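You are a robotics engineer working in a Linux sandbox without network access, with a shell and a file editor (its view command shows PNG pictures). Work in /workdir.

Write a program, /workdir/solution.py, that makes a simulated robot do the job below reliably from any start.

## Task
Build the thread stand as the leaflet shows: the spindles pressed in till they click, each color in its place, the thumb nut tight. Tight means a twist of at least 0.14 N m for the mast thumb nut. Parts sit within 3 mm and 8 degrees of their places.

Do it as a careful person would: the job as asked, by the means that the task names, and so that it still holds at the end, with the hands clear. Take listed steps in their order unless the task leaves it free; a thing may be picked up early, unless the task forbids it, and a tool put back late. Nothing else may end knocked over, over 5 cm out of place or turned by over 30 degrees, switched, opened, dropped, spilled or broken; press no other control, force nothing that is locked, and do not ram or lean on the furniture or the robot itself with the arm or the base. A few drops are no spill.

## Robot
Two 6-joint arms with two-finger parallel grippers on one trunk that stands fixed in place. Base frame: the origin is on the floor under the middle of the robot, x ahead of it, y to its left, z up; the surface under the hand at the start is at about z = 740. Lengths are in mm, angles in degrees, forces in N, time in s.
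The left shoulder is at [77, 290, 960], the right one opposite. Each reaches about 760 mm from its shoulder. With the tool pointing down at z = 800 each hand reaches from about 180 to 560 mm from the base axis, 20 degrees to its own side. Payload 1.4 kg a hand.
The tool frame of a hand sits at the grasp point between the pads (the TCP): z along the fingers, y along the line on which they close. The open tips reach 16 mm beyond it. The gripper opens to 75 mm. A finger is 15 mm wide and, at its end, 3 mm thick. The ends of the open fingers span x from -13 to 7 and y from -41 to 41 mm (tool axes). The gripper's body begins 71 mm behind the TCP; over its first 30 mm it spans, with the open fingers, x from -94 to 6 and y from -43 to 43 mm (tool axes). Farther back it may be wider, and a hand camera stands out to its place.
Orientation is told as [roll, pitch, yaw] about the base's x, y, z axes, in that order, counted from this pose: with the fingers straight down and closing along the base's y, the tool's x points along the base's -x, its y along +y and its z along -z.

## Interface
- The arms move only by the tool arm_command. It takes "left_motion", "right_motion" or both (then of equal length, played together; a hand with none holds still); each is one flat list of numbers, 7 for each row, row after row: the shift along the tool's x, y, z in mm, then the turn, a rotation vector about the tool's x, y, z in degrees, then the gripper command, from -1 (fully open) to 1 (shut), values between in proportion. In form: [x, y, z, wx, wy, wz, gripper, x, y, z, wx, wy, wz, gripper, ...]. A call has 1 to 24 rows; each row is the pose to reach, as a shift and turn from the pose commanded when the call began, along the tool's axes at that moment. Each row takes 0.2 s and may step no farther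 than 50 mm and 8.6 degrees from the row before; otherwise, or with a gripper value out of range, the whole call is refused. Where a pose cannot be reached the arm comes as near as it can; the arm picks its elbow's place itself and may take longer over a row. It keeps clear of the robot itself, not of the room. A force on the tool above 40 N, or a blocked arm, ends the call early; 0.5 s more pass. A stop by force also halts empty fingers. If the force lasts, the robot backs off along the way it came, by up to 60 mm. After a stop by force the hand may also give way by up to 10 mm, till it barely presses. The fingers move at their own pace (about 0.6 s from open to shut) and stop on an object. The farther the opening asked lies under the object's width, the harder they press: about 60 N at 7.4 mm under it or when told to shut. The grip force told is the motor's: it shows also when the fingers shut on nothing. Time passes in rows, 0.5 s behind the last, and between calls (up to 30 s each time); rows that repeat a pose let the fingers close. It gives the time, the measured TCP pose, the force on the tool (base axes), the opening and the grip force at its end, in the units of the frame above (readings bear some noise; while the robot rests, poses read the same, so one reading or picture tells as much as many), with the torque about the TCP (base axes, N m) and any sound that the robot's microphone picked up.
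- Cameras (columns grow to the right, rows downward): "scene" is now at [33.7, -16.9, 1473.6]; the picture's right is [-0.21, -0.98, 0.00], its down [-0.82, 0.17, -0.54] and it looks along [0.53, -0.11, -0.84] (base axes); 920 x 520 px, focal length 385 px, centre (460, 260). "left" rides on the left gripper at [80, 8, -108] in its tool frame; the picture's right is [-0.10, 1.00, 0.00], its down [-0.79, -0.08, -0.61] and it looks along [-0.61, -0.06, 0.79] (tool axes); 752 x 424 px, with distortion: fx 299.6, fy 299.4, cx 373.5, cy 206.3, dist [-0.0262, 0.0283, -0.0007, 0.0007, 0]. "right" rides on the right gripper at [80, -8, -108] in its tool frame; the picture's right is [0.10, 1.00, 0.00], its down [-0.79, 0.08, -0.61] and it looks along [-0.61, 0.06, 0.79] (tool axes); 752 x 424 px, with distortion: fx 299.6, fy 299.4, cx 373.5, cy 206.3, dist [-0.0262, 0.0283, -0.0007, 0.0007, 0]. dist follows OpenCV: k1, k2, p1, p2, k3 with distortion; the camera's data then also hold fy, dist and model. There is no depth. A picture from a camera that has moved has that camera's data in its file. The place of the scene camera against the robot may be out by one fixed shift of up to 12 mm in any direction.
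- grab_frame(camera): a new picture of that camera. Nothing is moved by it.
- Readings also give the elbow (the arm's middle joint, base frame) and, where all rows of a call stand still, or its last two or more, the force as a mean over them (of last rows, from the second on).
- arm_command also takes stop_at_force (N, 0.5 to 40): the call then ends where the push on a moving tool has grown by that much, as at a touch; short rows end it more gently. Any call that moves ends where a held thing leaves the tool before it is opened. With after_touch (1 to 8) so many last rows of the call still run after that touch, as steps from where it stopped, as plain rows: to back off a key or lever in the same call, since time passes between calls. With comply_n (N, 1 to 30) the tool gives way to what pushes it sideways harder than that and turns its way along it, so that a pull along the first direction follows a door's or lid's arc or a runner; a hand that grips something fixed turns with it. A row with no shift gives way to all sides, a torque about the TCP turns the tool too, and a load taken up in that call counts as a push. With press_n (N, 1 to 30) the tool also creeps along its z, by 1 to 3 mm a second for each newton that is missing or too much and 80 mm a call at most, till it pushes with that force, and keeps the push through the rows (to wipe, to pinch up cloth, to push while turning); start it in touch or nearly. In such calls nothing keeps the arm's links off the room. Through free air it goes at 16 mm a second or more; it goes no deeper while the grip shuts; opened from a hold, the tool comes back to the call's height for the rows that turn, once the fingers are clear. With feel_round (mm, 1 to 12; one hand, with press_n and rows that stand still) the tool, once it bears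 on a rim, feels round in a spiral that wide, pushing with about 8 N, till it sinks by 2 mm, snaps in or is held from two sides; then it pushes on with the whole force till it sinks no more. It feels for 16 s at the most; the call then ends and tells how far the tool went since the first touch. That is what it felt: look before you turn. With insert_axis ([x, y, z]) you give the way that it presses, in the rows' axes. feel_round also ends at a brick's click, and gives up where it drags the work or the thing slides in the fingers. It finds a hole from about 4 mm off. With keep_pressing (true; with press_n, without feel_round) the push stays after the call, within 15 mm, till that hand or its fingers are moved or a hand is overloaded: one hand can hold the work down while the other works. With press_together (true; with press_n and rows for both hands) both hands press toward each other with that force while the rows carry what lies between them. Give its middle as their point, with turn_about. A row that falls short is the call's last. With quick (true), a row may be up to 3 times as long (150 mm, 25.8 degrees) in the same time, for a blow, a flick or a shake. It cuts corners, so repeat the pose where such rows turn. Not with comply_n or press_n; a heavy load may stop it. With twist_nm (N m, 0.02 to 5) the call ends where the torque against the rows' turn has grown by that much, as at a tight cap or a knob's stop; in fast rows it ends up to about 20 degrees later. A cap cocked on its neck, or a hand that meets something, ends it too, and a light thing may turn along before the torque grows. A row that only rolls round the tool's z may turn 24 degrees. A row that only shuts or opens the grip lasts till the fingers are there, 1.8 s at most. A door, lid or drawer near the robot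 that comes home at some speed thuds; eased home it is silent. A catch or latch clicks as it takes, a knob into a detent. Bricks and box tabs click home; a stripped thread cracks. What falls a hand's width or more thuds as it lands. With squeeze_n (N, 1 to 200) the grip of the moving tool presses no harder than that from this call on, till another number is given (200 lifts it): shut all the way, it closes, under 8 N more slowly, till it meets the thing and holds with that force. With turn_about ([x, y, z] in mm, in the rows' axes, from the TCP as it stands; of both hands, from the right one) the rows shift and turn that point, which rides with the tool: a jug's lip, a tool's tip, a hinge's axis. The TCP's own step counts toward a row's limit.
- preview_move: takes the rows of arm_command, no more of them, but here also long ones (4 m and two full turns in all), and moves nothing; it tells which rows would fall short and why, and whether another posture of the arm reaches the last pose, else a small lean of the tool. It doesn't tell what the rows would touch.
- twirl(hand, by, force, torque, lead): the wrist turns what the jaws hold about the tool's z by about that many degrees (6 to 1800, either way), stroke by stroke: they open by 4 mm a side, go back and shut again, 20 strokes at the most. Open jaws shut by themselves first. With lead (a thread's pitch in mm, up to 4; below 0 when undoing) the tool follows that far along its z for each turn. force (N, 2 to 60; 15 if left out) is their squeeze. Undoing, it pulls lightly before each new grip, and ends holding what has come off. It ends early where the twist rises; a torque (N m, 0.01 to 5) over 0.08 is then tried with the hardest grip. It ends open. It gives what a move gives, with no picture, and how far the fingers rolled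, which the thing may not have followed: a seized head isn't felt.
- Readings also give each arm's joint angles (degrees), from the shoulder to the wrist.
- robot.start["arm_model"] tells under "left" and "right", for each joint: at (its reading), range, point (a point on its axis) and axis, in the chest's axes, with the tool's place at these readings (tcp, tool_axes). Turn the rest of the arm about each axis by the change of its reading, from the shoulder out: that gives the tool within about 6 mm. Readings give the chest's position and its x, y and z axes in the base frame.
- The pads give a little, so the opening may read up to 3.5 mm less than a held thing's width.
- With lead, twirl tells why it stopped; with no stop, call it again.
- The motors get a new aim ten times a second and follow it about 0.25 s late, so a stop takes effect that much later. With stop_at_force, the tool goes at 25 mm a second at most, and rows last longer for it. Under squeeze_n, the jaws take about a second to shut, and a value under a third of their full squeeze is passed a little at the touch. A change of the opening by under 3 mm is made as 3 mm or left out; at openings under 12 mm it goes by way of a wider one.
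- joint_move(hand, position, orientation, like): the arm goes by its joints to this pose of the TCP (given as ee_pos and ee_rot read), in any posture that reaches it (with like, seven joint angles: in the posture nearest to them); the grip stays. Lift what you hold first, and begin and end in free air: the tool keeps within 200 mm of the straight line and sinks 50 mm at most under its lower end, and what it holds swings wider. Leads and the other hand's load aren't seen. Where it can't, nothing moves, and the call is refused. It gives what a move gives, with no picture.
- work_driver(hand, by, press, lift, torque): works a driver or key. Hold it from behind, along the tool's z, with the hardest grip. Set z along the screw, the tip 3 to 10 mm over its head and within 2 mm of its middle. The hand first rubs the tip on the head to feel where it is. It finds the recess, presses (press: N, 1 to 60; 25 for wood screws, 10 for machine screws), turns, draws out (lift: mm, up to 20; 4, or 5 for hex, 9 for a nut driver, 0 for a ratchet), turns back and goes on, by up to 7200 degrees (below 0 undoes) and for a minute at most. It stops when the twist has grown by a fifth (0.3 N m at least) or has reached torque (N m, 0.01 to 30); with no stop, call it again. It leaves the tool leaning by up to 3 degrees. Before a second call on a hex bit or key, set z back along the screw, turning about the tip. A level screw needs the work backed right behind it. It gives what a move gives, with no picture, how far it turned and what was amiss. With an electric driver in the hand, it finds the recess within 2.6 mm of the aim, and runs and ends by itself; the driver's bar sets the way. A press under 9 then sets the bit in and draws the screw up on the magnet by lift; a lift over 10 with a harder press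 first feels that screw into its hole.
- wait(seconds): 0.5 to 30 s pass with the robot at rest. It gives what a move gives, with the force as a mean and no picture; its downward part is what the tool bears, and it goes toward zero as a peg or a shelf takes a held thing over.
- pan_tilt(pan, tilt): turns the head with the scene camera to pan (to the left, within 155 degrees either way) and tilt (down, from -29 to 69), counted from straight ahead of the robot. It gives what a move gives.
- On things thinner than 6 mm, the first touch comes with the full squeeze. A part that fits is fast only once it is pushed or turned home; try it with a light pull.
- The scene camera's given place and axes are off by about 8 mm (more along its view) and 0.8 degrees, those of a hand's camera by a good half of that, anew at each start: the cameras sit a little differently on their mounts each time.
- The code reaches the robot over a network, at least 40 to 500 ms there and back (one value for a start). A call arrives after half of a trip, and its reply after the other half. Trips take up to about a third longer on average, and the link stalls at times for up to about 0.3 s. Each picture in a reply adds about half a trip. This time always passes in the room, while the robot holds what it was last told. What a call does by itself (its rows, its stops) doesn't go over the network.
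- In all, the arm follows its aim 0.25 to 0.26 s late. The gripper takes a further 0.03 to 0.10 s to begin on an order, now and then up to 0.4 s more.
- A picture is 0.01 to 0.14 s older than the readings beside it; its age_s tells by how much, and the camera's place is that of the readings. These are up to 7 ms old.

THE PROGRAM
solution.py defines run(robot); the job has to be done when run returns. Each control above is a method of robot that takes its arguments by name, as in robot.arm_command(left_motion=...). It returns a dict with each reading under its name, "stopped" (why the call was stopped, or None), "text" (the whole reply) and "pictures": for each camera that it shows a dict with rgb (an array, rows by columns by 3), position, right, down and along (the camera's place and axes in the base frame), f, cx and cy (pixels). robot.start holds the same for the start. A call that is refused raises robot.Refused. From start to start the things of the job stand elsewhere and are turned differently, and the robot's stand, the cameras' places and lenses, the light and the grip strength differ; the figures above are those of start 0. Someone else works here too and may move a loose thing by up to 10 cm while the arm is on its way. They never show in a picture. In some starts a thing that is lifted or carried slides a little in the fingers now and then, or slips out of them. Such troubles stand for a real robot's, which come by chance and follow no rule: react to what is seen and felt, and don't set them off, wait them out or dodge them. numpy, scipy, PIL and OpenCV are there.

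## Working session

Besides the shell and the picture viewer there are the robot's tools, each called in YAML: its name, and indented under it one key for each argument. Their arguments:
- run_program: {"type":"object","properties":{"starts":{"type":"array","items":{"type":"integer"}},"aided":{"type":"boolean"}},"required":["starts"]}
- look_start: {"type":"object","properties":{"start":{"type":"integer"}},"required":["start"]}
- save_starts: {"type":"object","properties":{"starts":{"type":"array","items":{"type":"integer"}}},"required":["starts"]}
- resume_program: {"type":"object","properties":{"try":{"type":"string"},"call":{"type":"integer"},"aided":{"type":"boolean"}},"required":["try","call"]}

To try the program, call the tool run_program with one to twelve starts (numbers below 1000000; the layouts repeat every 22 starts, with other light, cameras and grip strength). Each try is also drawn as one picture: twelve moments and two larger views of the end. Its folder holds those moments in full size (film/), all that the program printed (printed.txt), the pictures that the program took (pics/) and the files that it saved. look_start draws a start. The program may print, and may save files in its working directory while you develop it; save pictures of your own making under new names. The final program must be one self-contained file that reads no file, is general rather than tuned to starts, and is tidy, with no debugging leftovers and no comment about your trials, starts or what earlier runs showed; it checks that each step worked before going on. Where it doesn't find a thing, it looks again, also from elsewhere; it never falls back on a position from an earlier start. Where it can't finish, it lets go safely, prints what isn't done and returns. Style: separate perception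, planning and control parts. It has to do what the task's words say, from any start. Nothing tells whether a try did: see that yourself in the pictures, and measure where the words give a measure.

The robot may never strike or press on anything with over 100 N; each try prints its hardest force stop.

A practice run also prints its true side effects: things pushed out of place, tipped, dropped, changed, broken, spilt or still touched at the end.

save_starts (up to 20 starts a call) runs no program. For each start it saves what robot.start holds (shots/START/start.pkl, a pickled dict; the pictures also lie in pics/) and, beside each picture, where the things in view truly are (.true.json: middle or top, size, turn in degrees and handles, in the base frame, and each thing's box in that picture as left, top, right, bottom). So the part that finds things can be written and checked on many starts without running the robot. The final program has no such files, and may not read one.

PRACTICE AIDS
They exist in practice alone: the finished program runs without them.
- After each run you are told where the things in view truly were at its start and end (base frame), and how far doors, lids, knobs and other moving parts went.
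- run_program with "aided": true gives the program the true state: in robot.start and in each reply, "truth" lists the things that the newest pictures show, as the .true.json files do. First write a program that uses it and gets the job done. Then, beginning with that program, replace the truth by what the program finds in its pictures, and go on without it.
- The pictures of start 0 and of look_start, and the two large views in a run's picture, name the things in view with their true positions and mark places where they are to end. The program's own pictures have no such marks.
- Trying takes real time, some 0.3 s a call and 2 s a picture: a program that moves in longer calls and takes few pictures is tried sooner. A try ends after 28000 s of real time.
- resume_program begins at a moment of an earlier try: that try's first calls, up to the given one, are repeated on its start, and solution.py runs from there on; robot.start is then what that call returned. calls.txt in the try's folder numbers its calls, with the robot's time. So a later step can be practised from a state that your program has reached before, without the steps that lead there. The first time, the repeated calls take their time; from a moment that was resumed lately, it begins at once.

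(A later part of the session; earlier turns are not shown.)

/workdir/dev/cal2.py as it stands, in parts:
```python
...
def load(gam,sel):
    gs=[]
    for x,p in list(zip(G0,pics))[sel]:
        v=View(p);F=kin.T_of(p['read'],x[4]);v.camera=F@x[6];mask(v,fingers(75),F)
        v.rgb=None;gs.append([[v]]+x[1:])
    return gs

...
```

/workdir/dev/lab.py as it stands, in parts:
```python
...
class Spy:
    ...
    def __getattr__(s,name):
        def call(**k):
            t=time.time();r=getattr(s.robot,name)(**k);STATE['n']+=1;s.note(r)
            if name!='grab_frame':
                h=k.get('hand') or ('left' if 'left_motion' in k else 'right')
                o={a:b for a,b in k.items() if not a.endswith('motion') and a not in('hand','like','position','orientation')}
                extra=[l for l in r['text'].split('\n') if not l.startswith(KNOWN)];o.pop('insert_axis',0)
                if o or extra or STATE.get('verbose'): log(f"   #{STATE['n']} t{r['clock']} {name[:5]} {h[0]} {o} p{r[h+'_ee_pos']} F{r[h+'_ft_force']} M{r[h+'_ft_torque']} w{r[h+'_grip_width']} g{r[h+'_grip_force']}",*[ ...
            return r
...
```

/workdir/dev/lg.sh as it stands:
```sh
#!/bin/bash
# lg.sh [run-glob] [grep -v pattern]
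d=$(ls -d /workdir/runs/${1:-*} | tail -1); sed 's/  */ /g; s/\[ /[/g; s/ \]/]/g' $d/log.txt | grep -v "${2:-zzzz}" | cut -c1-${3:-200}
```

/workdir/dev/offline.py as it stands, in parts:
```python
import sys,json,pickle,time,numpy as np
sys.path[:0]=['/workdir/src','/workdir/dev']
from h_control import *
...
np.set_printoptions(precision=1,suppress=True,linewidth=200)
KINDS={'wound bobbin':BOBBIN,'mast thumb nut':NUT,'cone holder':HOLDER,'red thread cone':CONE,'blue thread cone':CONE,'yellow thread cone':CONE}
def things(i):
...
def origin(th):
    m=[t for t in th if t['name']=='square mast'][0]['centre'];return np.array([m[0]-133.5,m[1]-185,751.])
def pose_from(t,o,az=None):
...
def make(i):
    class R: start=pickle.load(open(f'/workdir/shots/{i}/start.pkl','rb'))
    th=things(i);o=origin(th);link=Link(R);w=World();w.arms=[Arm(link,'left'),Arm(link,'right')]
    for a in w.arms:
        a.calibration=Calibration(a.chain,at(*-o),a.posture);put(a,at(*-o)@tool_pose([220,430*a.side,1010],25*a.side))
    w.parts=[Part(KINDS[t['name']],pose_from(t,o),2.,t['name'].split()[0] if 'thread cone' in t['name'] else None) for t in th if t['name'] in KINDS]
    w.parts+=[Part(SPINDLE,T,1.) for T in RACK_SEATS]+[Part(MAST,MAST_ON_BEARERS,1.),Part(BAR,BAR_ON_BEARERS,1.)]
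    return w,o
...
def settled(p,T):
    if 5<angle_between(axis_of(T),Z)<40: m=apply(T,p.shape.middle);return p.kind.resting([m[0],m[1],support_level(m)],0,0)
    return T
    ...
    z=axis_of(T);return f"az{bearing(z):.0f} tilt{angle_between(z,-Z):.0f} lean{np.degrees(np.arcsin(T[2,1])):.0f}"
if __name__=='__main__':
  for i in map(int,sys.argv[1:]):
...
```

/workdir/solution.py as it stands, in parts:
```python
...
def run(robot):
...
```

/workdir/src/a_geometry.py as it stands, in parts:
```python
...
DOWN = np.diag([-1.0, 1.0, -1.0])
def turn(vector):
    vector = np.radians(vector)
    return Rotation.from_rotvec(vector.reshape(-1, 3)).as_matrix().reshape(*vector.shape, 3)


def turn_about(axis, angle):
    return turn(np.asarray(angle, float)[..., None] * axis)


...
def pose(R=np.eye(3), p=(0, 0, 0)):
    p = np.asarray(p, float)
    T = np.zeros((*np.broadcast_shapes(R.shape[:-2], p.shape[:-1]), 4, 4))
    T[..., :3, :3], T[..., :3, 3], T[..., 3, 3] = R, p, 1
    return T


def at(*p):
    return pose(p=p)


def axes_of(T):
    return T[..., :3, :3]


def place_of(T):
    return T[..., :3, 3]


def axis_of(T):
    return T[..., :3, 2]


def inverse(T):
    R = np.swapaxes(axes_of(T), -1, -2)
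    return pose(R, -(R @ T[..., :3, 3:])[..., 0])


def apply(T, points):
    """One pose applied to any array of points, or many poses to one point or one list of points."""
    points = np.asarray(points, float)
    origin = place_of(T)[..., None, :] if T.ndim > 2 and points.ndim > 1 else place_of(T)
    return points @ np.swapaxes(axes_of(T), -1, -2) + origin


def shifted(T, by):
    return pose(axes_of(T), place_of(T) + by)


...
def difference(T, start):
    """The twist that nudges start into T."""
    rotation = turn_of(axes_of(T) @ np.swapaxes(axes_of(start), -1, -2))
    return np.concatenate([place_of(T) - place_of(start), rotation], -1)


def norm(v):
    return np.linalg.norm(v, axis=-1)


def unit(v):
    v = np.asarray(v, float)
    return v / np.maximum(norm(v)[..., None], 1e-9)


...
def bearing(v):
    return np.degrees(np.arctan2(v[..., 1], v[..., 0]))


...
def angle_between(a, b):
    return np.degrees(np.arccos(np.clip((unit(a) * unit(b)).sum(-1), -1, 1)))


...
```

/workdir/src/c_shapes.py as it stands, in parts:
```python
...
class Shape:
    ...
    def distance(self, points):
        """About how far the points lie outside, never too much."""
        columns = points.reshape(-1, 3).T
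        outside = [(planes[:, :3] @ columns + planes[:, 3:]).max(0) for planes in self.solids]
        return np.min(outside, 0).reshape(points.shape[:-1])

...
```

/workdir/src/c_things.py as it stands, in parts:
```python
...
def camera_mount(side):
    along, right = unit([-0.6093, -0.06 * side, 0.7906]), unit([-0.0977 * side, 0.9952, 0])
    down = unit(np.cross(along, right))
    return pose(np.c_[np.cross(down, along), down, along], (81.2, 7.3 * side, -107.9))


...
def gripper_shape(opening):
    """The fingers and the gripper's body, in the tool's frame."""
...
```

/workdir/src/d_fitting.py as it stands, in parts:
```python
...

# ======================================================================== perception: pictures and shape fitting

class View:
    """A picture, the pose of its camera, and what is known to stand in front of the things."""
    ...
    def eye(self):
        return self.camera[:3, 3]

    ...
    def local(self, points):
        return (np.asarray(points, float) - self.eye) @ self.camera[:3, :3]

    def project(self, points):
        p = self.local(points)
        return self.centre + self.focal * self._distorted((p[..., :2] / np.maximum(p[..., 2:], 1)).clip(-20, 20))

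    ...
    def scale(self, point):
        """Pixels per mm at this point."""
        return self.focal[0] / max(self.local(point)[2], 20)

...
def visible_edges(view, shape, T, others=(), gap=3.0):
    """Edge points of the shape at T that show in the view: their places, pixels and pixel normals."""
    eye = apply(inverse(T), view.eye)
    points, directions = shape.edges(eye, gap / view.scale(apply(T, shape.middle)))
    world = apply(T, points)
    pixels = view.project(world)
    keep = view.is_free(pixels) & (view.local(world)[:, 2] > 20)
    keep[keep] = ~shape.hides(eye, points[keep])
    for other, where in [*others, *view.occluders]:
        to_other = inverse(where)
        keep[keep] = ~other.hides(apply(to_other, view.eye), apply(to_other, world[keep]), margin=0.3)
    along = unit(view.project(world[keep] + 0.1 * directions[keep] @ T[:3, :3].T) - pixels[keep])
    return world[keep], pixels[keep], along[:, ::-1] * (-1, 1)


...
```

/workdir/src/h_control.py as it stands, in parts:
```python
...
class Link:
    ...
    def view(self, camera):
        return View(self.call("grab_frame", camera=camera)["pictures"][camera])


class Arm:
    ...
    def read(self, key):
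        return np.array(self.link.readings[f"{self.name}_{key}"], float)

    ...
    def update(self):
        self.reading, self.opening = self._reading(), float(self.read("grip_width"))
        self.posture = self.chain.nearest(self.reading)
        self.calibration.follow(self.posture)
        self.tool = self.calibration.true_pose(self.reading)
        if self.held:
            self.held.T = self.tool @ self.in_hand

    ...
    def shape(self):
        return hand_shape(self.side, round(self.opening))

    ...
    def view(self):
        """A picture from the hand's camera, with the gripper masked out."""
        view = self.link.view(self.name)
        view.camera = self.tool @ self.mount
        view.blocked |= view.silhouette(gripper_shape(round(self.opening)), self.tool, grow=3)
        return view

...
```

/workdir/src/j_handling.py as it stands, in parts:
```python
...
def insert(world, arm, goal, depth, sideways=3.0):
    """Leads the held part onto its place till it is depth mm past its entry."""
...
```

```bash
cd /workdir && python3 - <<'E'
def sub(path,old,new,count=1):
    s=open(path).read();assert old in s,(path,old);open(path,'w').write(s.replace(old,new,count))
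sub('src/d_fitting.py','gap / view.scale(apply(T, shape.middle))','gap / view.scale(T[:3, 3])')
E
cat > dev/fake.py <<'E'
"kinematic stand-in for the robot, for catching coding errors"
import sys,os,pickle,cv2
sys.path[:0]=['/workdir/src','/workdir/dev']
from offline import *
from scipy.spatial.transform import Rotation
TN={BOBBIN:'wound bobbin',NUT:'mast thumb nut',MAST:'square mast'}
COL={BOBBIN:(120,60,150),NUT:(30,30,30),HOLDER:(235,235,235),SPINDLE:(90,90,90),MAST:(120,120,125),BAR:(230,230,230),'red':(180,30,30),'blue':(30,60,160),'yellow':(200,170,30)}
class Fake:
    class Refused(Exception): pass
    def __init__(s,i):
        s.w,s.o=make(i);s.st=pickle.load(open(f'/workdir/shots/{i}/start.pkl','rb'));s.clock=0;s.held={'left':None,'right':None};s.op={'left':75.,'right':75.}
        s.T={h:pose(Rotation.from_euler('xyz',s.st[h+'_ee_rot'],degrees=True).as_matrix()@DOWN,s.st[h+'_ee_pos']) for h in s.op};s.aim=dict(s.T);s.W=at(*-s.o);s.heard='';s.start=s.reply()
    def reply(s):
        r=dict(stopped=None,text=s.heard,clock=s.clock,pictures={});s.heard=''
        for h,T in s.T.items(): r.update({h+'_ee_pos':place_of(T).round(1).tolist(),h+'_ee_rot':Rotation.from_matrix(axes_of(T)@DOWN).as_euler('xyz',degrees=True).round(1).tolist(),h+'_grip_width':s.op[h],h+'_grip_force':0,h+'_ft_force':[0,0,0],h+'_ft_torque':[0,0,0]})
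        r['truth']=[dict(name=p.colour+' thread cone' if p.colour else TN.get(p.kind,p.name),centre=(apply(p.T,(0,0,29) if p.colour else p.shape.middle)+s.o).round().tolist(),yaw=float(bearing(axis_of(p.T))),tilt=round(float(angle_between(axis_of(p.T),Z)))) for p in s.w.parts]
        return r
    def go(s,h,T):
        s.aim[h]=T
        if s.held[h]:
            p,ih=s.held[h];P=s.W@T@ih;seats=[(BOBBIN_SEAT,{BOBBIN:0}),(MAST_SEAT,{MAST:0,BAR:191,NUT:199})]+[(q,{SPINDLE:0,HOLDER:4,CONE:8}) for q in SPINDLE_SEATS]
            for S,d in seats:
                if p.kind in d and norm((P-S)[:2,3])<25 and P[2,3]<S[2,3]+d[p.kind]:
                    if p.kind is SPINDLE and P[2,3]<S[2,3]-20: s.heard='heard: snap'
                    T=shifted(T,place_of(S)+d[p.kind]*Z-place_of(P)) if P[2,3]>S[2,3]+d[p.kind]-5 else s.T[h]
            p.T=s.W@T@ih
        s.T[h]=T
    def joint_move(s,hand,position,orientation,like=None):
        s.go(hand,pose(Rotation.from_euler('xyz',orientation,degrees=True).as_matrix()@DOWN,position));s.clock+=2;return s.reply()
    def pan_tilt(s,pan,tilt): return s.reply()
    def wait(s,seconds): return s.reply()
    def arm_command(s,left_motion=None,right_motion=None,**k):
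        h='left' if left_motion else 'right';R=np.array(left_motion or right_motion).reshape(-1,7);A=s.aim[h];prev=np.eye(4);assert len(R)<=24
        for r in R:
            D=pose(turn(r[3:6]),r[:3]);d=difference(D,prev);prev=D
            if norm(d[:3])>50 or norm(d[3:])>8.6: raise s.Refused(f'row too long {d}')
            s.go(h,A@D)
        want=(1-R[-1,6])/2*75;s.clock+=.2*len(R)+.5
        if s.held[h] and want>s.op[h]:
            p=s.held[h][0];s.held[h]=None
            if p.kind.round and 5<angle_between(axis_of(p.T),Z)<40: p.T=settled(p,p.T)
        if not s.held[h]:
            s.op[h]=want
            if want<1:
                tool=s.W@s.T[h]
                for p in s.w.parts:
                    if min(p.shape.distance(apply(inverse(p.T),apply(tool,[(0,0,z) for z in range(0,15,2)]))))<2:
                        g=min(((g,U) for g in p.kind.grips for U in p.kind.turns),key=lambda gu:np.abs(p.T@gu[1]@gu[0].closing-tool)@[30,30,30,1]@np.ones(4))
                        s.held[h]=(p,inverse(tool)@p.T@g[1]@g[0].closing@inverse(g[0].holding));s.op[h]=g[0].width-1
        return s.reply()
    def grab_frame(s,camera):
        if camera=='scene':
            C=at(34,-17,1474)@pose(turn_about(Y,145)@turn_about(Z,-90));pic=dict(rgb=np.zeros((520,920,3),np.uint8),f=385,cx=460,cy=260)
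        else: C=s.T[camera]@camera_mount(1 if camera=='left' else -1);pic=dict(rgb=np.zeros((424,752,3),np.uint8),f=299.6,fy=299.4,cx=373.5,cy=206.3,dist=[-.0262,.0283,-.0007,.0007,0])
        pic.update(position=C[:3,3],right=C[:3,0],down=C[:3,1],along=C[:3,2]);v=View(pic);v.camera=s.W@C;im=pic['rgb'];im[:]=(150,160,160)
        its=[(BOARD,np.eye(4),(190,160,110),9e3),(BASE,np.eye(4),(120,170,150),8e3)]+[(p.shape,p.T,COL[p.colour or p.kind],None) for p in s.w.parts]+[(gripper_shape(round(s.op[h])),s.W@s.T[h],(40,40,40),None) for h in s.T]
        faces=[]
        for sh,T,c,d in its:
            for cs,pl in zip(sh.corners,sh.solids):
                P=apply(T,cs);e=apply(inverse(T),v.eye)
                for n in pl:
                    if n[:3]@e+n[3]>0:
                        F=P[np.abs(cs@n[:3]+n[3])<.05];L=v.local(F)
                        if len(F)>2 and (L[:,2]>5).all(): faces.append((d-cs[:,2].max() if d else norm(P.mean(0)-v.eye),F,np.array(c)*(.75+.25*(axes_of(T)@n[:3])@unit([-.3,.4,1]))))
        for d,F,c in sorted(faces,key=lambda f:-f[0]):
            H=F[cv2.convexHull(v.project(F).astype(np.float32),returnPoints=False).ravel()];H=np.concatenate([np.linspace(a,b,12) for a,b in zip(H,np.roll(H,-1,0))])
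            cv2.fillPoly(im,[np.rint(v.project(H)*16).astype(np.int32)],c.tolist(),cv2.LINE_AA,4)
        r=s.reply();r['pictures']={camera:pic};return r
if __name__=='__main__':
    os.makedirs('/tmp/fake',exist_ok=True);os.chdir('/tmp/fake');sys.path.insert(0,'/workdir');import solution;solution.run(Fake(int(sys.argv[1])))
E
export OMP_NUM_THREADS=1 OPENBLAS_NUM_THREADS=1; time python3 dev/fake.py 11; sed 's/  */ /g; s/\[ /[/g' /tmp/fake/log.txt | cut -c1-170 | tail -30
```

```text
#15 lookout r cost 0.4 az 52 tilt 15
#16 mount [2.93 -0.05 -4.31 0.01 -1.12 0.04]
#17 look 3 r sup [0.72 0.61] [116 471] tw [-2.19 -4.39 6.38 1.14 -0.77 0.13] base [0.03 0.07 0.03]
#18 lookout r cost 0.2 az 31 tilt 30
#19 look 4 r sup [0.36 0.58] [238 506] tw [-1.96 0.17 -1.77 -0.34 -0.12 -0.19] base [0.04 0.26 0.01]
#20 lookout r cost 0.3 az 23 tilt 15
#21 look 5 r sup [0.71 0.61] [261 522] tw [1.62 0.85 -0.64 -0.28 -0.18 -0.05] base [0.02 0.39 -0. ]
#23 checkpoint boot clock 35.3 real 7
#25 lookout l cost 1.1 az -23 tilt 30
#26 look 6 l sup [0. 0.46] [76 325] tw [-2.36 0.72 -1.04 0.24 0.03 0.11] base [0.02 0.39 0. ]
#26 refit bobbin [6] sup 0.69 n 188 [-5.18 2.79 4.98 -0.19 0.21 -0. ] err[-5.07 2.79 4.98] tilt 0.3/0
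#28 lookout r cost 4.6 az 47 tilt 60
#29 look 7 r sup [0.31 0.51] [239 400] tw [0.72 -1.74 -3.5 0.62 0.34 0.03] base [0.02 0.4 -0. ]
#29 refit bobbin [7] sup 0.61 n 147 [-6.17 -14. 0.11 -0.03 -0.18 0.02] err[-11.24 -11.22 5.08] tilt 0.2/0
#29 PLAN bobbin left True cost 0.7 az-30 tilt35 lean-0 hold az0 tilt35 lean0 [-6.31 0. 18.16]
#34 look 8 l sup [0.01 0.51] [71 529] tw [-0.69 1.61 -1.37 0.1 -0.05 0.18] base [0.02 0.43 0. ]
#34 refit bobbin [8] sup 0.12 n 208 [-1.29 -4.49 -0.11 -0.36 -0.01 0. ] err[-12.53 -15.71 4.97] tilt 0.6/0
#35 Traceback (most recent call last):
 File "/workdir/solution.py", line 6, in run
 install(w,link,of(BOBBIN)[0],Place(BOBBIN_SEAT));checkpoint(w,link,'bobbin')
 ~~~~~~~^^^^^^^^^^^^^^^^^^^^^^^^^^^^^^^^^^^^^^^^^
 File "/workdir/dev/aided.py", line 50, in install
 a=fetch(w,p,place)
 File "/workdir/dev/aided.py", line 46, in fetch
 take(w,p,tr)
 ~~~~^^^^^^^^
 File "/workdir/src/j_handling.py", line 57, in take
 raise Mishap(f"the {part.name} isn't where it was")
f_world.Mishap: the bobbin isn't where it was

real	0m10.459s
user	0m9.751s
sys	0m0.283s
```

```bash
cd /workdir && python3 - <<'E'
s=open('dev/fake.py').read()
s=s.replace("import solution;solution.run(Fake(int(sys.argv[1])))","""import e_calibration,h_control
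    for m in(e_calibration,h_control): m.find_camera_mount=lambda v,side,o:camera_mount(side)
    import solution;solution.run(Fake(int(sys.argv[1])))""")
s=s.replace("from offline import *","import e_calibration,c_things\ne_calibration.find_camera_mount=lambda v,side,o:c_things.camera_mount(side)\nfrom offline import *")
open('dev/fake.py','w').write(s)
E
export OMP_NUM_THREADS=1 OPENBLAS_NUM_THREADS=1; time python3 dev/fake.py 11; sed 's/  */ /g; s/\[ /[/g' /tmp/fake/log.txt | grep -v "look \|steer" | cut -c1-170 | tail -42
```

```text
#12 lookout l cost 0.1 az -16 tilt 15
#17 lookout r cost 0.4 az 52 tilt 15
#18 mount [0. 0. 0. 0. 0. 0.]
#20 lookout r cost 0.2 az 31 tilt 30
#22 lookout r cost 0.4 az 23 tilt 15
#25 checkpoint boot clock 38.099999999999994 real 8
#27 lookout l cost 1.3 az -38 tilt 30
#28 refit bobbin [6] sup 0.68 n 175 [-6.02 4.25 4.12 -0.22 -0.14 0.01] err[-5.91 4.25 4.12] tilt 0.3/0
#30 lookout l cost 3.7 az 22 tilt 45
#31 refit bobbin [7] sup 0.62 n 229 [0.42 -7.37 -2.46 -0.11 0.24 -0.01] err[-5.49 -3.12 1.66] tilt 0.3/0
#31 PLAN bobbin left True cost 0.7 az-20 tilt35 lean-0 hold az0 tilt35 lean0 [-6.31 0. 18.16]
#34 refit bobbin [8] sup 0.64 n 214 [-0.29 5.43 1.8 -0.28 0.12 0. ] err[-5.77 2.31 3.46] tilt 0.6/0
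#36 refit bobbin [9] sup 0.59 n 234 [0.79 -0.13 -1.12 -0.1 -0.18 0.02] err[-4.98 2.17 2.34] tilt 0.7/0
#36 refit bobbin [9, 8] sup 0.59 n 444 [1.3 -0.43 -1.19 -0.12 -0.22 0.03] err[-4.47 1.87 2.27] tilt 0.7/0
#39 closed bobbin w 19.5 g 0.0 off [-0.08 0.06 1.11 0.01 -0.01 0.06]
#41 refit bobbin [10] sup 0.46 n 136 [0.67 -0.14 -1.07 -0.51 -0.32 0.08] err[-3.93 1.83 1.3 ] tilt 1.2/0
#44 lookout r cost 3.1 az 42 tilt 60
#46 refit bobbin [11, 12] sup 0.45 n 224 [2.41 -3.46 -2.35 -0.26 -2.92 -0.82] err[0.65 0.95 -0.68] tilt 2.8/1
#46 line_up bobbin miss [-2.85 3.15 -10.02 0.41 2.79 -0. ]
#50 refit bobbin [13, 14] sup 0.44 n 226 [0.23 0.03 -0.04 0.5 0.41 0.22] err[0.82 0.94 0.15] tilt 0.7/3
#50 line_up bobbin miss [0.31 0.08 0.15 -0.47 -0.48 -0. ]
#56 slid off[0.6 -0.28 -0.26 0.02 0.04 -0.04] push[0.47 -0.38 -1.02] F[0. 0. 0.] w19.5
#56 home True
#61 refit bobbin [15, 16] sup 0.53 n 318 [-0.15 0.48 0.55 -0.33 -0.4 0. ] err[-0.11 1.64 0.35] tilt 0.5/2
#61 checkpoint bobbin clock 86.6 real 13
#61 PLAN mast left True cost 4.1 az23 tilt26 lean24 hold az0 tilt80 lean0 [-9.85 0. 96.74]
#66 refit mast [17] sup 0.74 n 186 [-2.61 3.71 5.29 0.49 -0.17 0.32] err[-2.61 4.21 5.29] tilt 90.5/90
#68 refit mast [18] sup 0.92 n 114 [-0.62 0.12 2. -1.15 -0.51 -0.53] err[-3.23 4.32 7.3 ] tilt 89.3/90
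#68 refit mast [18, 17] sup 0.82 n 296 [-0.8 4.61 2.31 -1.45 -0.49 -0.63] err[-3.41 8.82 7.6 ] tilt 89.0/90
#69 Traceback (most recent call last):
 File "/workdir/solution.py", line 7, in run
 m=of(MAST)[0];install(w,link,m,Place(MAST_SEAT));checkpoint(w,link,'mast')
 ~~~~~~~^^^^^^^^^^^^^^^^^^^^^^^^^^^
 File "/workdir/dev/aided.py", line 50, in install
 a=fetch(w,p,place)
 File "/workdir/dev/aided.py", line 46, in fetch
 take(w,p,tr)
 ~~~~^^^^^^^^
 File "/workdir/src/j_handling.py", line 60, in take
 raise Mishap(f"the {part.name} has moved")
f_world.Mishap: the mast has moved

real	0m14.359s
user	0m13.689s
sys	0m0.156s
```

```bash
cd /workdir && python3 - <<'E'
s=open('dev/fake.py').read()
s=s.replace("im=pic['rgb'];im[:]=(150,160,160)","im=np.zeros((4*pic['rgb'].shape[0],4*pic['rgb'].shape[1],3),np.uint8);im[:]=(150,160,160)")
s=s.replace("np.rint(v.project(H)*16).astype(np.int32)],c.tolist(),cv2.LINE_AA,4)","np.rint((v.project(H)*4+1.5)*16).astype(np.int32)],c.tolist(),8,4)")
s=s.replace("        r=s.reply();r['pictures']","        pic['rgb']=cv2.resize(im,None,fx=.25,fy=.25,interpolation=cv2.INTER_AREA);r=s.reply();r['pictures']")
open('dev/fake.py','w').write(s)
E
export OMP_NUM_THREADS=1 OPENBLAS_NUM_THREADS=1; time python3 dev/fake.py 11; sed 's/  */ /g; s/\[ /[/g' /tmp/fake/log.txt | grep -v "look\|steer\|refit" | cut -c1-170 | tail -22
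```

```text
#18 mount [0. 0. 0. 0. 0. 0.]
#25 checkpoint boot clock 38.099999999999994 real 8
#31 PLAN bobbin left True cost 0.8 az-20 tilt35 lean-0 hold az0 tilt35 lean0 [-6.31 0. 18.16]
#39 closed bobbin w 19.5 g 0.0 off [-0.21 0.12 1.13 -0.01 -0.07 -0.04]
#47 line_up bobbin miss [-0.22 0.05 -10. -2.31 0.1 -0. ]
#50 line_up bobbin miss [-0.01 -0.04 -0.22 -0.5 0.75 -0. ]
#56 slid off[0.03 0.22 0.14 0.1 -0.1 0. ] push[0.8 -0.57 -1.34] F[0. 0. 0.] w19.5
#56 home True
#61 checkpoint bobbin clock 87.39999999999996 real 13
#61 PLAN mast left True cost 4.0 az23 tilt26 lean24 hold az0 tilt80 lean0 [-9.85 0. 96.74]
#72 closed mast w 11.0 g 0.0 off [-0.29 -0.02 1.04 -0.05 0.06 -0.02]
#81 line_up mast miss [-2.59 0.28 -10.61 0.07 0.72 -0.28]
#84 line_up mast miss [-0.04 -0.13 -0.02 -0.02 -0.07 -0.03]
#90 slid off[-0.48 -0.6 -0.18 0.01 0.05 0.02] push[2.03 -0.52 -1.25] F[0. 0. 0.] w11.0
#90 home True
#95 checkpoint mast clock 139.49999999999994 real 16
#95 PLAN spindle left True cost 0.4 az-10 tilt35 lean0 hold az0 tilt35 lean0 [-2.29 0. 41.28]
#108 closed spindle w 7.0 g 0.0 off [-0.08 -0.06 0.41 0.02 -0.01 0.08]
#116 line_up spindle miss [-0.64 0.51 -9.52 -0.08 -0.02 -0. ]
#119 line_up spindle miss [0.07 -0.05 0.02 0.31 0.16 -0. ]
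#125 pressed off[-37.64 31.6 -37.31 6.62 7.71 0.27] push[0.28 -0.2 6.64] F[0. 0. 0.] w7.0 None
#130 checkpoint spindle clock 194.29999999999998 real 21
real	0m21.170s
user	0m20.493s
sys	0m0.254s
```

run_program:
  starts: [11]
  aided: true

```text
start 11: the program ran to its end; ended at 321 s after 190 calls; force stops 0; side effects: none; picture: runs/016_start11/film.png
truly, at the start (base frame, mm): cone holder middle [566.0, 268.0, 765.0], turned 33.0 degrees; red thread cone middle [570.0, -309.0, 780.0], turned 59.0 degrees; cone holder middle [417.0, 263.0, 762.0], turned -17.0 degrees; yellow thread cone middle [507.0, -376.0, 769.0], turned -5.0 degrees; cone holder middle [473.0, 386.0, 765.0], turned 144.0 degrees; blue thread cone middle [474.0, -234.0, 780.0], turned 144.0 degrees; square mast middle [638.0, 214.0, 765.0], turned 44.0 degrees; guide bar middle [627.0, -170.0, 763.0], turned -90.0 degrees; wound bobbin middle [628.0, 55.0, 757.0], turned -90.0 degrees; spindle middle [473.0, 282.0, 797.0], turned -90.0 degrees; spindle middle [473.0, 240.0, 797.0], turned -90.0 degrees; spindle middle [473.0, 198.0, 797.0], turned -90.0 degrees; mast thumb nut middle [396.0, -28.0, 747.0], turned 95.0 degrees; thread stand base middle [505.0, 30.0, 771.0], turned -90.0 degrees; thread stand parts board middle [558.0, 30.0, 753.0], turned -90.0 degrees
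truly, at the end (base frame, mm): cone holder middle [566.0, 268.0, 765.0], turned 33.0 degrees; red thread cone middle [570.0, -309.0, 780.0], turned 59.0 degrees; cone holder middle [417.0, 263.0, 762.0], turned -17.0 degrees; yellow thread cone middle [507.0, -376.0, 769.0], turned -5.0 degrees; cone holder middle [473.0, 386.0, 765.0], turned 144.0 degrees; blue thread cone middle [474.0, -234.0, 780.0], turned 144.0 degrees; square mast middle [543.0, 30.0, 866.0], turned 0.0 degrees; guide bar middle [627.0, -170.0, 763.0], turned -90.0 degrees; wound bobbin middle [542.0, -50.0, 779.0], turned -100.0 degrees; spindle middle [473.0, 282.0, 797.0], turned -90.0 degrees; spindle middle [473.0, 240.0, 797.0], turned -90.0 degrees; spindle middle [478.0, -45.0, 799.0], turned -120.0 degrees; mast thumb nut middle [396.0, -28.0, 747.0], turned 95.0 degrees; thread stand base middle [504.0, 30.0, 771.0], turned -90.0 degrees; thread stand parts board middle [558.0, 30.0, 753.0], turned -90.0 degrees; yellow t-shirt middle [660.0, -456.0, 768.0], its own corners (two of the hem, then the upper outer ends) [[597.0, -438.0, 742.0], [625.0, -525.0, 742.0], [656.0, -552.0, 741.0], [616.0, -374.0, 741.0]], the middle of its top edge [759.0, -477.0, 742.0], 20% lying open
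truly, parts that move: jar sealer head slides from 0 (shut) to 36 (open) mm: 0.2 at the start, 0.2 to 0.2 on the way, 0.2 at the end
```

```bash
cd /workdir && dev/lg.sh | tail -n +3
```

```text
#6 lookout l cost 0.3 az -46 tilt 15
#7 mount [-1.87 4. 1.66 -0.16 -0.01 0.16]
#8 look 0 l sup [0.8 0.73] [164 480] tw [2.38 6.77 -2.31 1.08 2.77 -1.54] base [-0.01 -0.03 -0.07]
#9 lookout l cost 0.1 az -26 tilt 30
#10 look 1 l sup [0.75 0.75] [194 434] tw [1.47 -1.11 -2.59 0.13 0.12 0.44] base [0.01 0.3 -0.04]
#11 lookout l cost 0.2 az -16 tilt 15
#12 look 2 l sup [0.79 0.74] [102 509] tw [-0.95 0.01 1.91 0.28 0. -0.13] base [0.02 0.3 -0.03]
#15 lookout r cost 0.4 az 51 tilt 15
#16 mount [-3.63 -1.12 -1.47 0.07 -0.18 -0.1]
#17 look 3 r sup [0.81 0.69] [112 478] tw [0.24 4. 2.1 0.4 -1.96 3.52] base [0.04 0.3 -0.02]
#18 lookout r cost 0.2 az 32 tilt 29
#19 look 4 r sup [0.72 0.72] [225 482] tw [-0.26 -1.3 0.33 -0.28 -0.38 -0.63] base [0.07 0.29 0.]
#20 lookout r cost 0.2 az 22 tilt 15
#21 look 5 r sup [0.59 0.67] [248 515] tw [0.41 -0.23 -0.41 -0.14 -0.1 0.09] base [0.09 0.28 -0.]
#23 checkpoint boot clock 45.0 real 43
#25 lookout l cost 1.3 az -37 tilt 30
#26 look 6 l sup [0.77 0.77] [82 445] tw [1.02 -2.43 -1.45 -0.03 0.02 -0.15] base [0.1 0.27 -0.01]
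#26 refit bobbin [6] sup 0.67 n 169 [-0.93 1.17 0.84 -0.68 -0.91 0.] err[-0.93 1.05 0.84] tilt 1.1/0
#28 lookout l cost 3.9 az 21 tilt 45
#29 look 7 l sup [0.54 0.8] [96 188] tw [-0.23 -0.5 2.22 0.36 0.01 0.16] base [0.11 0.24 -0.03]
#29 refit bobbin [7] sup 0.62 n 186 [0.02 -2.11 0.35 0.04 0.04 0.] err[-0.91 -1.06 1.19] tilt 1.1/0
#29 refit bobbin [7, 6] sup 0.59 n 304 [1.72 -1.48 -0.93 -0.55 -0.58 -0.03] err[0.79 -0.43 -0.09] tilt 1.9/0
#29 PLAN bobbin left True cost 0.8 az-21 tilt42 lean-1 hold az0 tilt40 lean0 [-7.07 0. 17.85]
#32 look 8 l sup [0.68 0.73] [54 572] tw [1.37 2.81 -0.06 -0.03 -0.04 0.03] base [0.11 0.25 -0.03]
#32 refit bobbin [8] sup 0.61 n 221 [-2.03 1.22 1.02 0.89 -0.56 0.28] err[-1.24 0.8 0.93] tilt 2.1/0
#32 refit bobbin [8, 7, 6] sup 0.56 n 491 [0.06 0.1 -0.05 0.1 -0.5 0.09] err[0.85 -0.33 -0.14] tilt 2.3/0
#34 look 9 l sup [0.61 0.7] [29 536] tw [0.07 -0.25 -0.87 -0.01 0.01 -0.04] base [0.12 0.24 -0.03]
#34 refit bobbin [9] sup 0.55 n 212 [-0.07 0.36 0.26 0.42 -0.44 0.18] err[0.77 0.03 0.12] tilt 2.5/0
#34 refit bobbin [9, 8, 7, 6] sup 0.56 n 711 [0.04 0.16 0.09 0.4 -0.24 0.15] err[0.89 -0.17 -0.06] tilt 2.3/0
#38 closed bobbin w 19.2 g 15.9 off [1.67 0.97 0.59 0.21 -0.38 -0.15]
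#40 look 10 l sup [0.63 0.71] [31 393] tw [0.36 0.23 0.06 -0.01 -0.09 0.04] base [0.13 0.26 -0.02]
#40 refit bobbin [10] sup 0.54 n 118 [-1.04 0.29 1.14 0.14 -0.62 -0.03] err[0.22 0.73 1.1] tilt 2.2/1
#44 lookout r cost 3.8 az 42 tilt 60
#45 look 11 l sup [0.7 0.73] [63 522] tw [-0.25 1.58 1.77 0.01 0.13 0.02] base [0.13 0.26 -0.02]
#46 look 12 r sup [0.71 0.73] [206 401] tw [0.94 -0.2 -0.87 -0.25 -0.01 -0.45] base [0.14 0.26 -0.02]
#46 refit bobbin [11, 12] sup 0.49 n 173 [0.67 0.89 0.04 2.54 0.1 0.55] err[0.78 1.32 1.82] tilt 2.5/3
#46 line_up bobbin miss [-3.56 -1.39 -6.53 -2.52 -0.17 -0.]
#49 look 13 l sup [0.66 0.73] [63 572] tw [-0.32 0.13 -1.21 -0.01 -0.04 -0.04] base [0.13 0.25 -0.02]
#50 look 14 r sup [0.71 0.73] [197 401] tw [-0.19 0.2 -0.01 0.01 -0.01 0.07] base [0.14 0.29 -0.02]
#50 refit bobbin [13, 14] sup 0.47 n 174 [-0.01 0.22 0.02 0.03 -0.79 0.15] err[1.22 1.7 0.8] tilt 0.9/3
#50 line_up bobbin miss [-0.1 -0.47 -1.5 0.07 0.87 0.]
#51 steer off[1.48 -0.65 27.67 -0.24 -1.1 0.2] push[0.11 -0.17 -0.4] F[2. -1.8 -0.8] w19.2
#52 steer off[-0.7 0.02 24.43 0.05 -0.37 -0.12] push[0.32 -0.26 -0.44] F[-1.3 0.1 -0.3] w19.2
#53 steer off[0.85 -0.54 24.51 -0.23 -0.68 0.] push[0.49 -0.44 -0.95] F[-1.5 0.9 0.6] w19.2
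#54 steer off[-1.21 -0.27 19.47 0. -0.12 0.] push[0.43 -0.13 -0.45] F[-0.2 1.1 -0.9] w19.2
#55 steer off[0.87 -0.03 18.72 -0.02 -0.33 -0.09] push[0.38 -0.34 -0.75] F[0.6 0.1 1.8] w19.2
#56 steer off[1.1 0.99 17.67 -0.05 -0.21 0.14] push[0.6 -0.7 -1.24] F[-2.2 1.9 2.8] w19.2
#57 steer off[0.55 0.25 17.98 -0.17 -0.26 0.03] push[1.24 -1.07 -2.16] F[-1.8 1.8 2.7] w19.2
#58 steer off[0.42 0.26 17.75 -0.06 -0.07 0.03] push[1.67 -1.43 -2.9] F[-2.3 1.8 3.1] w19.2
#59 steer off[0.33 -0.08 17.4 0.05 -0.01 0.03] push[2.1 -1.66 -3.58] F[-2.9 3.6 4.9] w19.2
#60 rub off[-0.9 2.34 7.33 0.34 0.47 0.05] push[-2.03 1.04 0.19] F[0.1 -0.8 1.3] w19.2
#61 slid off[-1.24 1.8 1.4 0.34 0.48 0.01] push[-0.69 0.27 -1.74] F[-0.7 0.4 1.8] w19.2
#61 home True
#65 look 15 l sup [0.69 0.75] [81 425] tw [0.16 -0.07 -0.1 -0.01 -0.01 -0.] base [-0.41 0.02 -0.25]
#66 look 16 r sup [0.72 0.74] [208 365] tw [0.18 -0. 0.07 0. -0. -0.03] base [-0.2 0.02 -0.26]
#66 refit bobbin [15, 16] sup 0.59 n 337 [-0.2 -0.08 0.33 -0.72 -1.4 0.01] err[0.19 -0.21 0.13] tilt 1.6/0
#66 checkpoint bobbin clock 127.1 real 178
#66 PLAN mast left True cost 4.3 az0 tilt24 lean24 hold az0 tilt90 lean0 [-10. 0. 95.]
#71 look 17 l sup [0.76 0.78] [108 75] tw [-0.49 1.87 0.43 0.07 -0.09 -0.26] base [-0.27 0.14 -0.23]
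#71 refit mast [17] sup 0.63 n 231 [0.68 0.75 -0.11 0.79 -0.33 0.37] err[0.68 1.25 -0.11] tilt 90.8/90
#73 look 18 l sup [0.83 0.88] [58 47] tw [-0.19 0.52 1.33 0.01 0.04 0.02] base [-0.23 0.23 -0.23]
#73 refit mast [18] sup 0.65 n 175 [0.03 5.36 -0.3 0.17 0.29 -0.01] err[0.71 6.61 -0.42] tilt 91.0/90
#77 closed mast w 11.2 g 53.3 off [3.63 0.18 3.45 0.15 -0.73 -0.2]
#79 look 19 l sup [0.84 0.89] [69 41] tw [-1.22 0.12 1.6 0.05 -0.1 -0.09] base [-0.21 0.22 -0.24]
#79 refit mast [19] sup 0.91 n 50 [-0.76 -0.01 2.28 -1.21 2.77 -0.16] err[0.83 5.16 -0.73] tilt 90.1/90
#83 lookout r cost 3.4 az 79 tilt 45
#84 look 20 l sup [0. 0.] [0 0] tw [0. 0. 0. 0. 0. 0.] base [-0.21 0.22 -0.24]
#85 look 21 r sup [0.56 0.72] [300 249] tw [0.59 1.45 -0.51 0.15 0. 0.18] base [-0.22 0.24 -0.23]
#85 refit mast [20, 21] sup 0.62 n 169 [0.57 -0.32 4.19 0.13 -0.18 1.48] err[0.33 -0.98 1.89] tilt 1.3/1
#85 line_up mast miss [-0.07 -3.81 -10.92 -1.02 -0.78 -1.56]
#90 look 22 l sup [0. 0.] [0 0] tw [0. 0. 0. 0. 0. 0.] base [-0.22 0.24 -0.23]
#91 look 23 r sup [0.55 0.73] [301 239] tw [-0.16 -0.2 -0.09 -0.01 0.07 0.05] base [-0.21 0.23 -0.22]
#91 refit mast [22, 23] sup 0.56 n 176 [-0.21 0.19 0.15 -0.55 0.01 2.78] err[0.35 0.41 1.85] tilt 0.6/0
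#91 line_up mast miss [0.39 0.7 0.15 0.55 0.01 -2.81]
#97 look 24 l sup [0. 0.] [0 0] tw [0. 0. 0. 0. 0. 0.] base [-0.21 0.23 -0.22]
#98 look 25 r sup [0.56 0.74] [298 238] tw [0.04 -0.05 -0.04 0. 0. 0.02] base [-0.21 0.23 -0.21]
#98 refit mast [24, 25] sup 0.56 n 176 [0.3 -0.12 -0.07 0.61 0.06 -3.46] err[-0.24 -1.02 0.95] tilt 0.7/1
#98 line_up mast miss [0.26 -0.15 0.04 -0.68 -0.15 3.43]
#106 look 26 l sup [0. 0.] [0 0] tw [0. 0. 0. 0. 0. 0.] base [-0.21 0.23 -0.21]
#107 look 27 r sup [0.55 0.73] [296 242] tw [0.04 -0.05 0.04 -0. 0.01 0.] base [-0.2 0.24 -0.21]
#107 refit mast [26, 27] sup 0.58 n 174 [-0.27 -0.18 -0.34 0. -0.06 1.88] err[0.18 -0.15 1.27] tilt 0.3/0
#107 line_up mast miss [0.46 -1.27 0.73 -0.28 0.09 -2.]
#111 steer off[0.58 -0.52 36.98 -0.11 -0.06 0.04] push[-0.07 0.02 0.81] F[0.9 0.2 -1.] w11.2
#112 steer off[1.03 -0.87 38. -0.37 -0.39 0.03] push[0.67 -0.22 0.2] F[0.8 0.4 -0.3] w11.2
#113 steer off[0.32 1.1 33.96 -0.21 -0.21 0.05] push[0.08 -0.38 0.56] F[-0.7 0.5 -0.5] w11.2
#114 steer off[-0.26 0.27 30.13 -0.21 -0.18 0.08] push[0.55 -0.23 0.62] F[0. -0.1 0.2] w11.2
#115 steer off[0.43 -0. 29.7 -0.33 -0.33 0.18] push[0.97 -0.4 0.23] F[-1.2 1.5 0.3] w11.2
#116 steer off[0.82 0.14 29.57 -0.33 -0.33 0.26] push[1.16 -0.6 -0.13] F[-2.8 1.4 1.5] w11.2
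#117 steer off[0.98 0.21 29.51 -0.44 -0.49 0.38] push[1.85 -0.87 -0.63] F[-1.7 0.8 2.2] w11.2
#118 steer off[1.73 0.75 29.57 -0.35 -0.81 0.48] push[2.04 -1.09 -1.] F[-2.2 -0.6 3.1] w11.2
#119 steer off[2.12 0.86 29.67 -0.55 -1.05 0.56] push[2.23 -1.38 -1.38] F[-4.3 1.3 1.4] w11.2
#120 steer off[1.88 0.31 29.24 -0.61 -1.12 0.62] push[2.87 -1.55 -1.81] F[-2.9 0.7 2.7] w11.2
#121 steer off[1.84 -0.04 29.01 -0.39 -1.04 0.45] push[2.82 -1.57 -2.06] F[-3.8 0.9 3.1] w11.2
#122 steer off[1.14 -0.67 28.96 -0.4 -1.03 0.35] push[3.67 -1.76 -2.59] F[-3.7 1.4 3.4] w11.2
#123 steer off[1.58 -0.67 28.97 -0.6 -1.27 0.52] push[3.99 -1.91 -2.97] F[-4.4 1.9 3.9] w11.2
#124 steer off[1.85 -0.63 28.88 -0.39 -1.18 0.62] push[3.69 -1.84 -3.16] F[-4.7 2.5 5.2] w11.2
#125 rub off[-2.37 0.11 16.83 0.36 0.69 0.15] push[-3.65 1.02 -0.4] F[3.4 -0.1 -0.9] w11.2
#126 slid off[-2.26 0.11 0.08 0.14 0.52 0.26] push[-1.55 0.37 -1.59] F[0.7 -0.2 1.9] w11.2
#126 home True
#130 look 28 l sup [0. 0.] [0 0] tw [0. 0. 0. 0. 0. 0.] base [-0.2 0.24 -0.21]
#131 look 29 r sup [0.55 0.73] [281 234] tw [0.02 -0.01 -0.08 0.01 -0. 0.01] base [-0.19 0.24 -0.15]
#131 refit mast [28, 29] sup 0.56 n 466 [0.09 -0.85 -0.57 0. -0.07 -1.03] err[-0.23 -0.71 0.43] tilt 0.1/0
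#131 checkpoint mast clock 229.4 real 355
#131 PLAN spindle left True cost 0.4 az-10 tilt35 lean0 hold az0 tilt35 lean0 [-2.29 0. 41.28]
#138 look 30 l sup [0.76 0.76] [251 466] tw [0.1 -0.33 -0.99 0.05 0.09 -0.18] base [-0.19 0.34 -0.13]
#138 refit spindle [30] sup 0.79 n 135 [0.11 0.16 0.06 -0.04 0.06 0.] err[0.19 0.16 0.71] tilt 0.1/0
#140 look 31 l sup [0.74 0.76] [269 450] tw [0.08 -0.54 0.77 -0.05 -0.1 -0.11] base [-0.19 0.33 -0.13]
#140 refit spindle [31] sup 0.81 n 143 [0.87 -0.29 -0.64 0.09 0.24 0.01] err[1.06 -0.13 0.07] tilt 0.3/0
#140 refit spindle [31, 30] sup 0.80 n 278 [0.64 -0.2 -0.49 0.1 0.22 0.01] err[0.83 -0.04 0.22] tilt 0.3/0
#144 closed spindle w 7.0 g 52.9 off [1.31 0.39 -0.15 -0.08 -0.11 0.04]
#146 look 32 l sup [0.74 0.75] [251 449] tw [0.3 0.46 -0.11 0.01 -0.03 0.08] base [-0.18 0.38 -0.12]
#146 refit spindle [32] sup 0.70 n 152 [-0.71 -0.03 0.49 0.12 0.08 -0.01] err[0.69 -0.12 0.17] tilt 0.6/0
#150 lookout r cost 2.8 az 47 tilt 60
#151 look 33 l sup [0.74 0.71] [100 370] tw [-0.61 -0.55 -0.18 -0.14 0.02 -0.18] base [-0.28 0.38 -0.17]
#152 look 34 r sup [0.61 0.67] [256 371] tw [-0.85 1.82 0.33 -0.05 0.3 0.16] base [-0.26 0.39 -0.17]
#152 refit spindle [33, 34] sup 0.45 n 293 [-1.16 1.1 0.98 0.05 -0.25 -0.01] err[-0.78 1.52 1.71] tilt 0.2/0
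#152 line_up spindle miss [0.33 -3.21 -13.06 -0.17 0.07 -0.]
#156 look 35 l sup [0.71 0.74] [101 396] tw [0.64 1.17 0.24 0.03 0. 0.19] base [-0.33 0.48 -0.17]
#157 look 36 r sup [0.62 0.67] [254 350] tw [0.1 -0.05 -0.06 0. -0.01 0.02] base [-0.31 0.47 -0.17]
#157 refit spindle [35, 36] sup 0.42 n 304 [1.18 -1.1 -1.06 -0.18 -0.01 0.01] err[0.02 0.21 0.7] tilt 0.2/0
#157 line_up spindle miss [-0.52 2.41 2.95 0.23 0.05 0.]
#165 look 37 l sup [0.73 0.74] [100 387] tw [0.58 0.16 -0.43 -0.01 -0.02 -0.01] base [-0.33 0.48 -0.18]
#166 look 38 r sup [0.61 0.68] [254 352] tw [0.02 -0.03 0.01 -0. 0. 0.01] base [-0.31 0.48 -0.18]
#166 refit spindle [37, 38] sup 0.38 n 311 [-1.46 1.46 0.31 -1.35 -1.37 -0.] err[-0.78 1.16 1.26] tilt 2.0/0
#166 line_up spindle miss [1.58 0.11 -0.63 1.42 1.35 0.]
#171 look 39 l sup [0.73 0.76] [99 389] tw [-0.84 -0.93 0.08 -0. 0.03 -0.09] base [-0.33 0.44 -0.19]
#172 look 40 r sup [0.61 0.68] [253 354] tw [0.02 0.02 0.02 0. 0.01 0.01] base [-0.32 0.45 -0.19]
#172 refit spindle [39, 40] sup 0.43 n 306 [1.83 -1.94 -0.72 1.78 1.65 0.05] err[0.05 0.21 0.7] tilt 2.6/2
#172 line_up spindle miss [-1.62 -0.8 -0.08 -1.98 -1.74 -0.]
#178 steer off[0.22 -0.08 21.06 -0.11 -0.13 0.18] push[0.16 -0.2 0.09] F[-0.3 -0.4 -0.3] w7.0
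#179 steer off[0.19 -0.26 20.38 -0.17 -0.21 0.1] push[0.46 -0.42 -0.51] F[-1. 0.5 -0.4] w7.0
#180 steer off[0.81 -0.76 18.61 -0.19 -0.23 -0.19] push[0.31 -0.34 -0.44] F[-1.9 0.9 -0.9] w7.0
#181 steer off[0.3 -0.04 16.99 -0.13 -0.28 -0.13] push[0.52 -0.53 -0.82] F[0.2 -0.2 -0.3] w7.0
#182 steer off[0.26 -0.61 16.62 -0.2 -0.35 -0.19] push[0.88 -0.69 -1.48] F[-0.3 -0.4 0.4] w7.0
#183 steer off[1.27 -0.42 14.68 -0.38 -0.46 -0.24] push[0.62 -0.78 -1.44] F[1.1 -1. 0.5] w6.6
#184 steer off[-0.05 0.35 9.56 -0.24 -0.05 0.01] push[0.3 -0.51 -0.67] F[-2.4 1.9 0.8] w6.6
#185 ! arm_command heard: snap
#185 pressed off[-0.01 0.91 -0.25 -0.17 -0.21 -0.14] push[-1.93 1.56 0.82] F[3.3 -3.5 0.5] w7.0 None
#189 look 41 l sup [0.77 0.69] [94 336] tw [0. 0.02 0.03 -0.02 0. -0.03] base [-0.77 0.61 -0.19]
#190 look 42 r sup [0.62 0.67] [253 347] tw [0.08 0.02 0.07 0. -0.01 -0.] base [-0.5 0.61 -0.27]
#190 refit spindle [41, 42] sup 0.52 n 267 [-0.03 -0.28 0.14 -1.36 -1.36 -0.] err[-0.54 1.12 0.77] tilt 1.9/0
#190 checkpoint spindle clock 320.1 real 497
```

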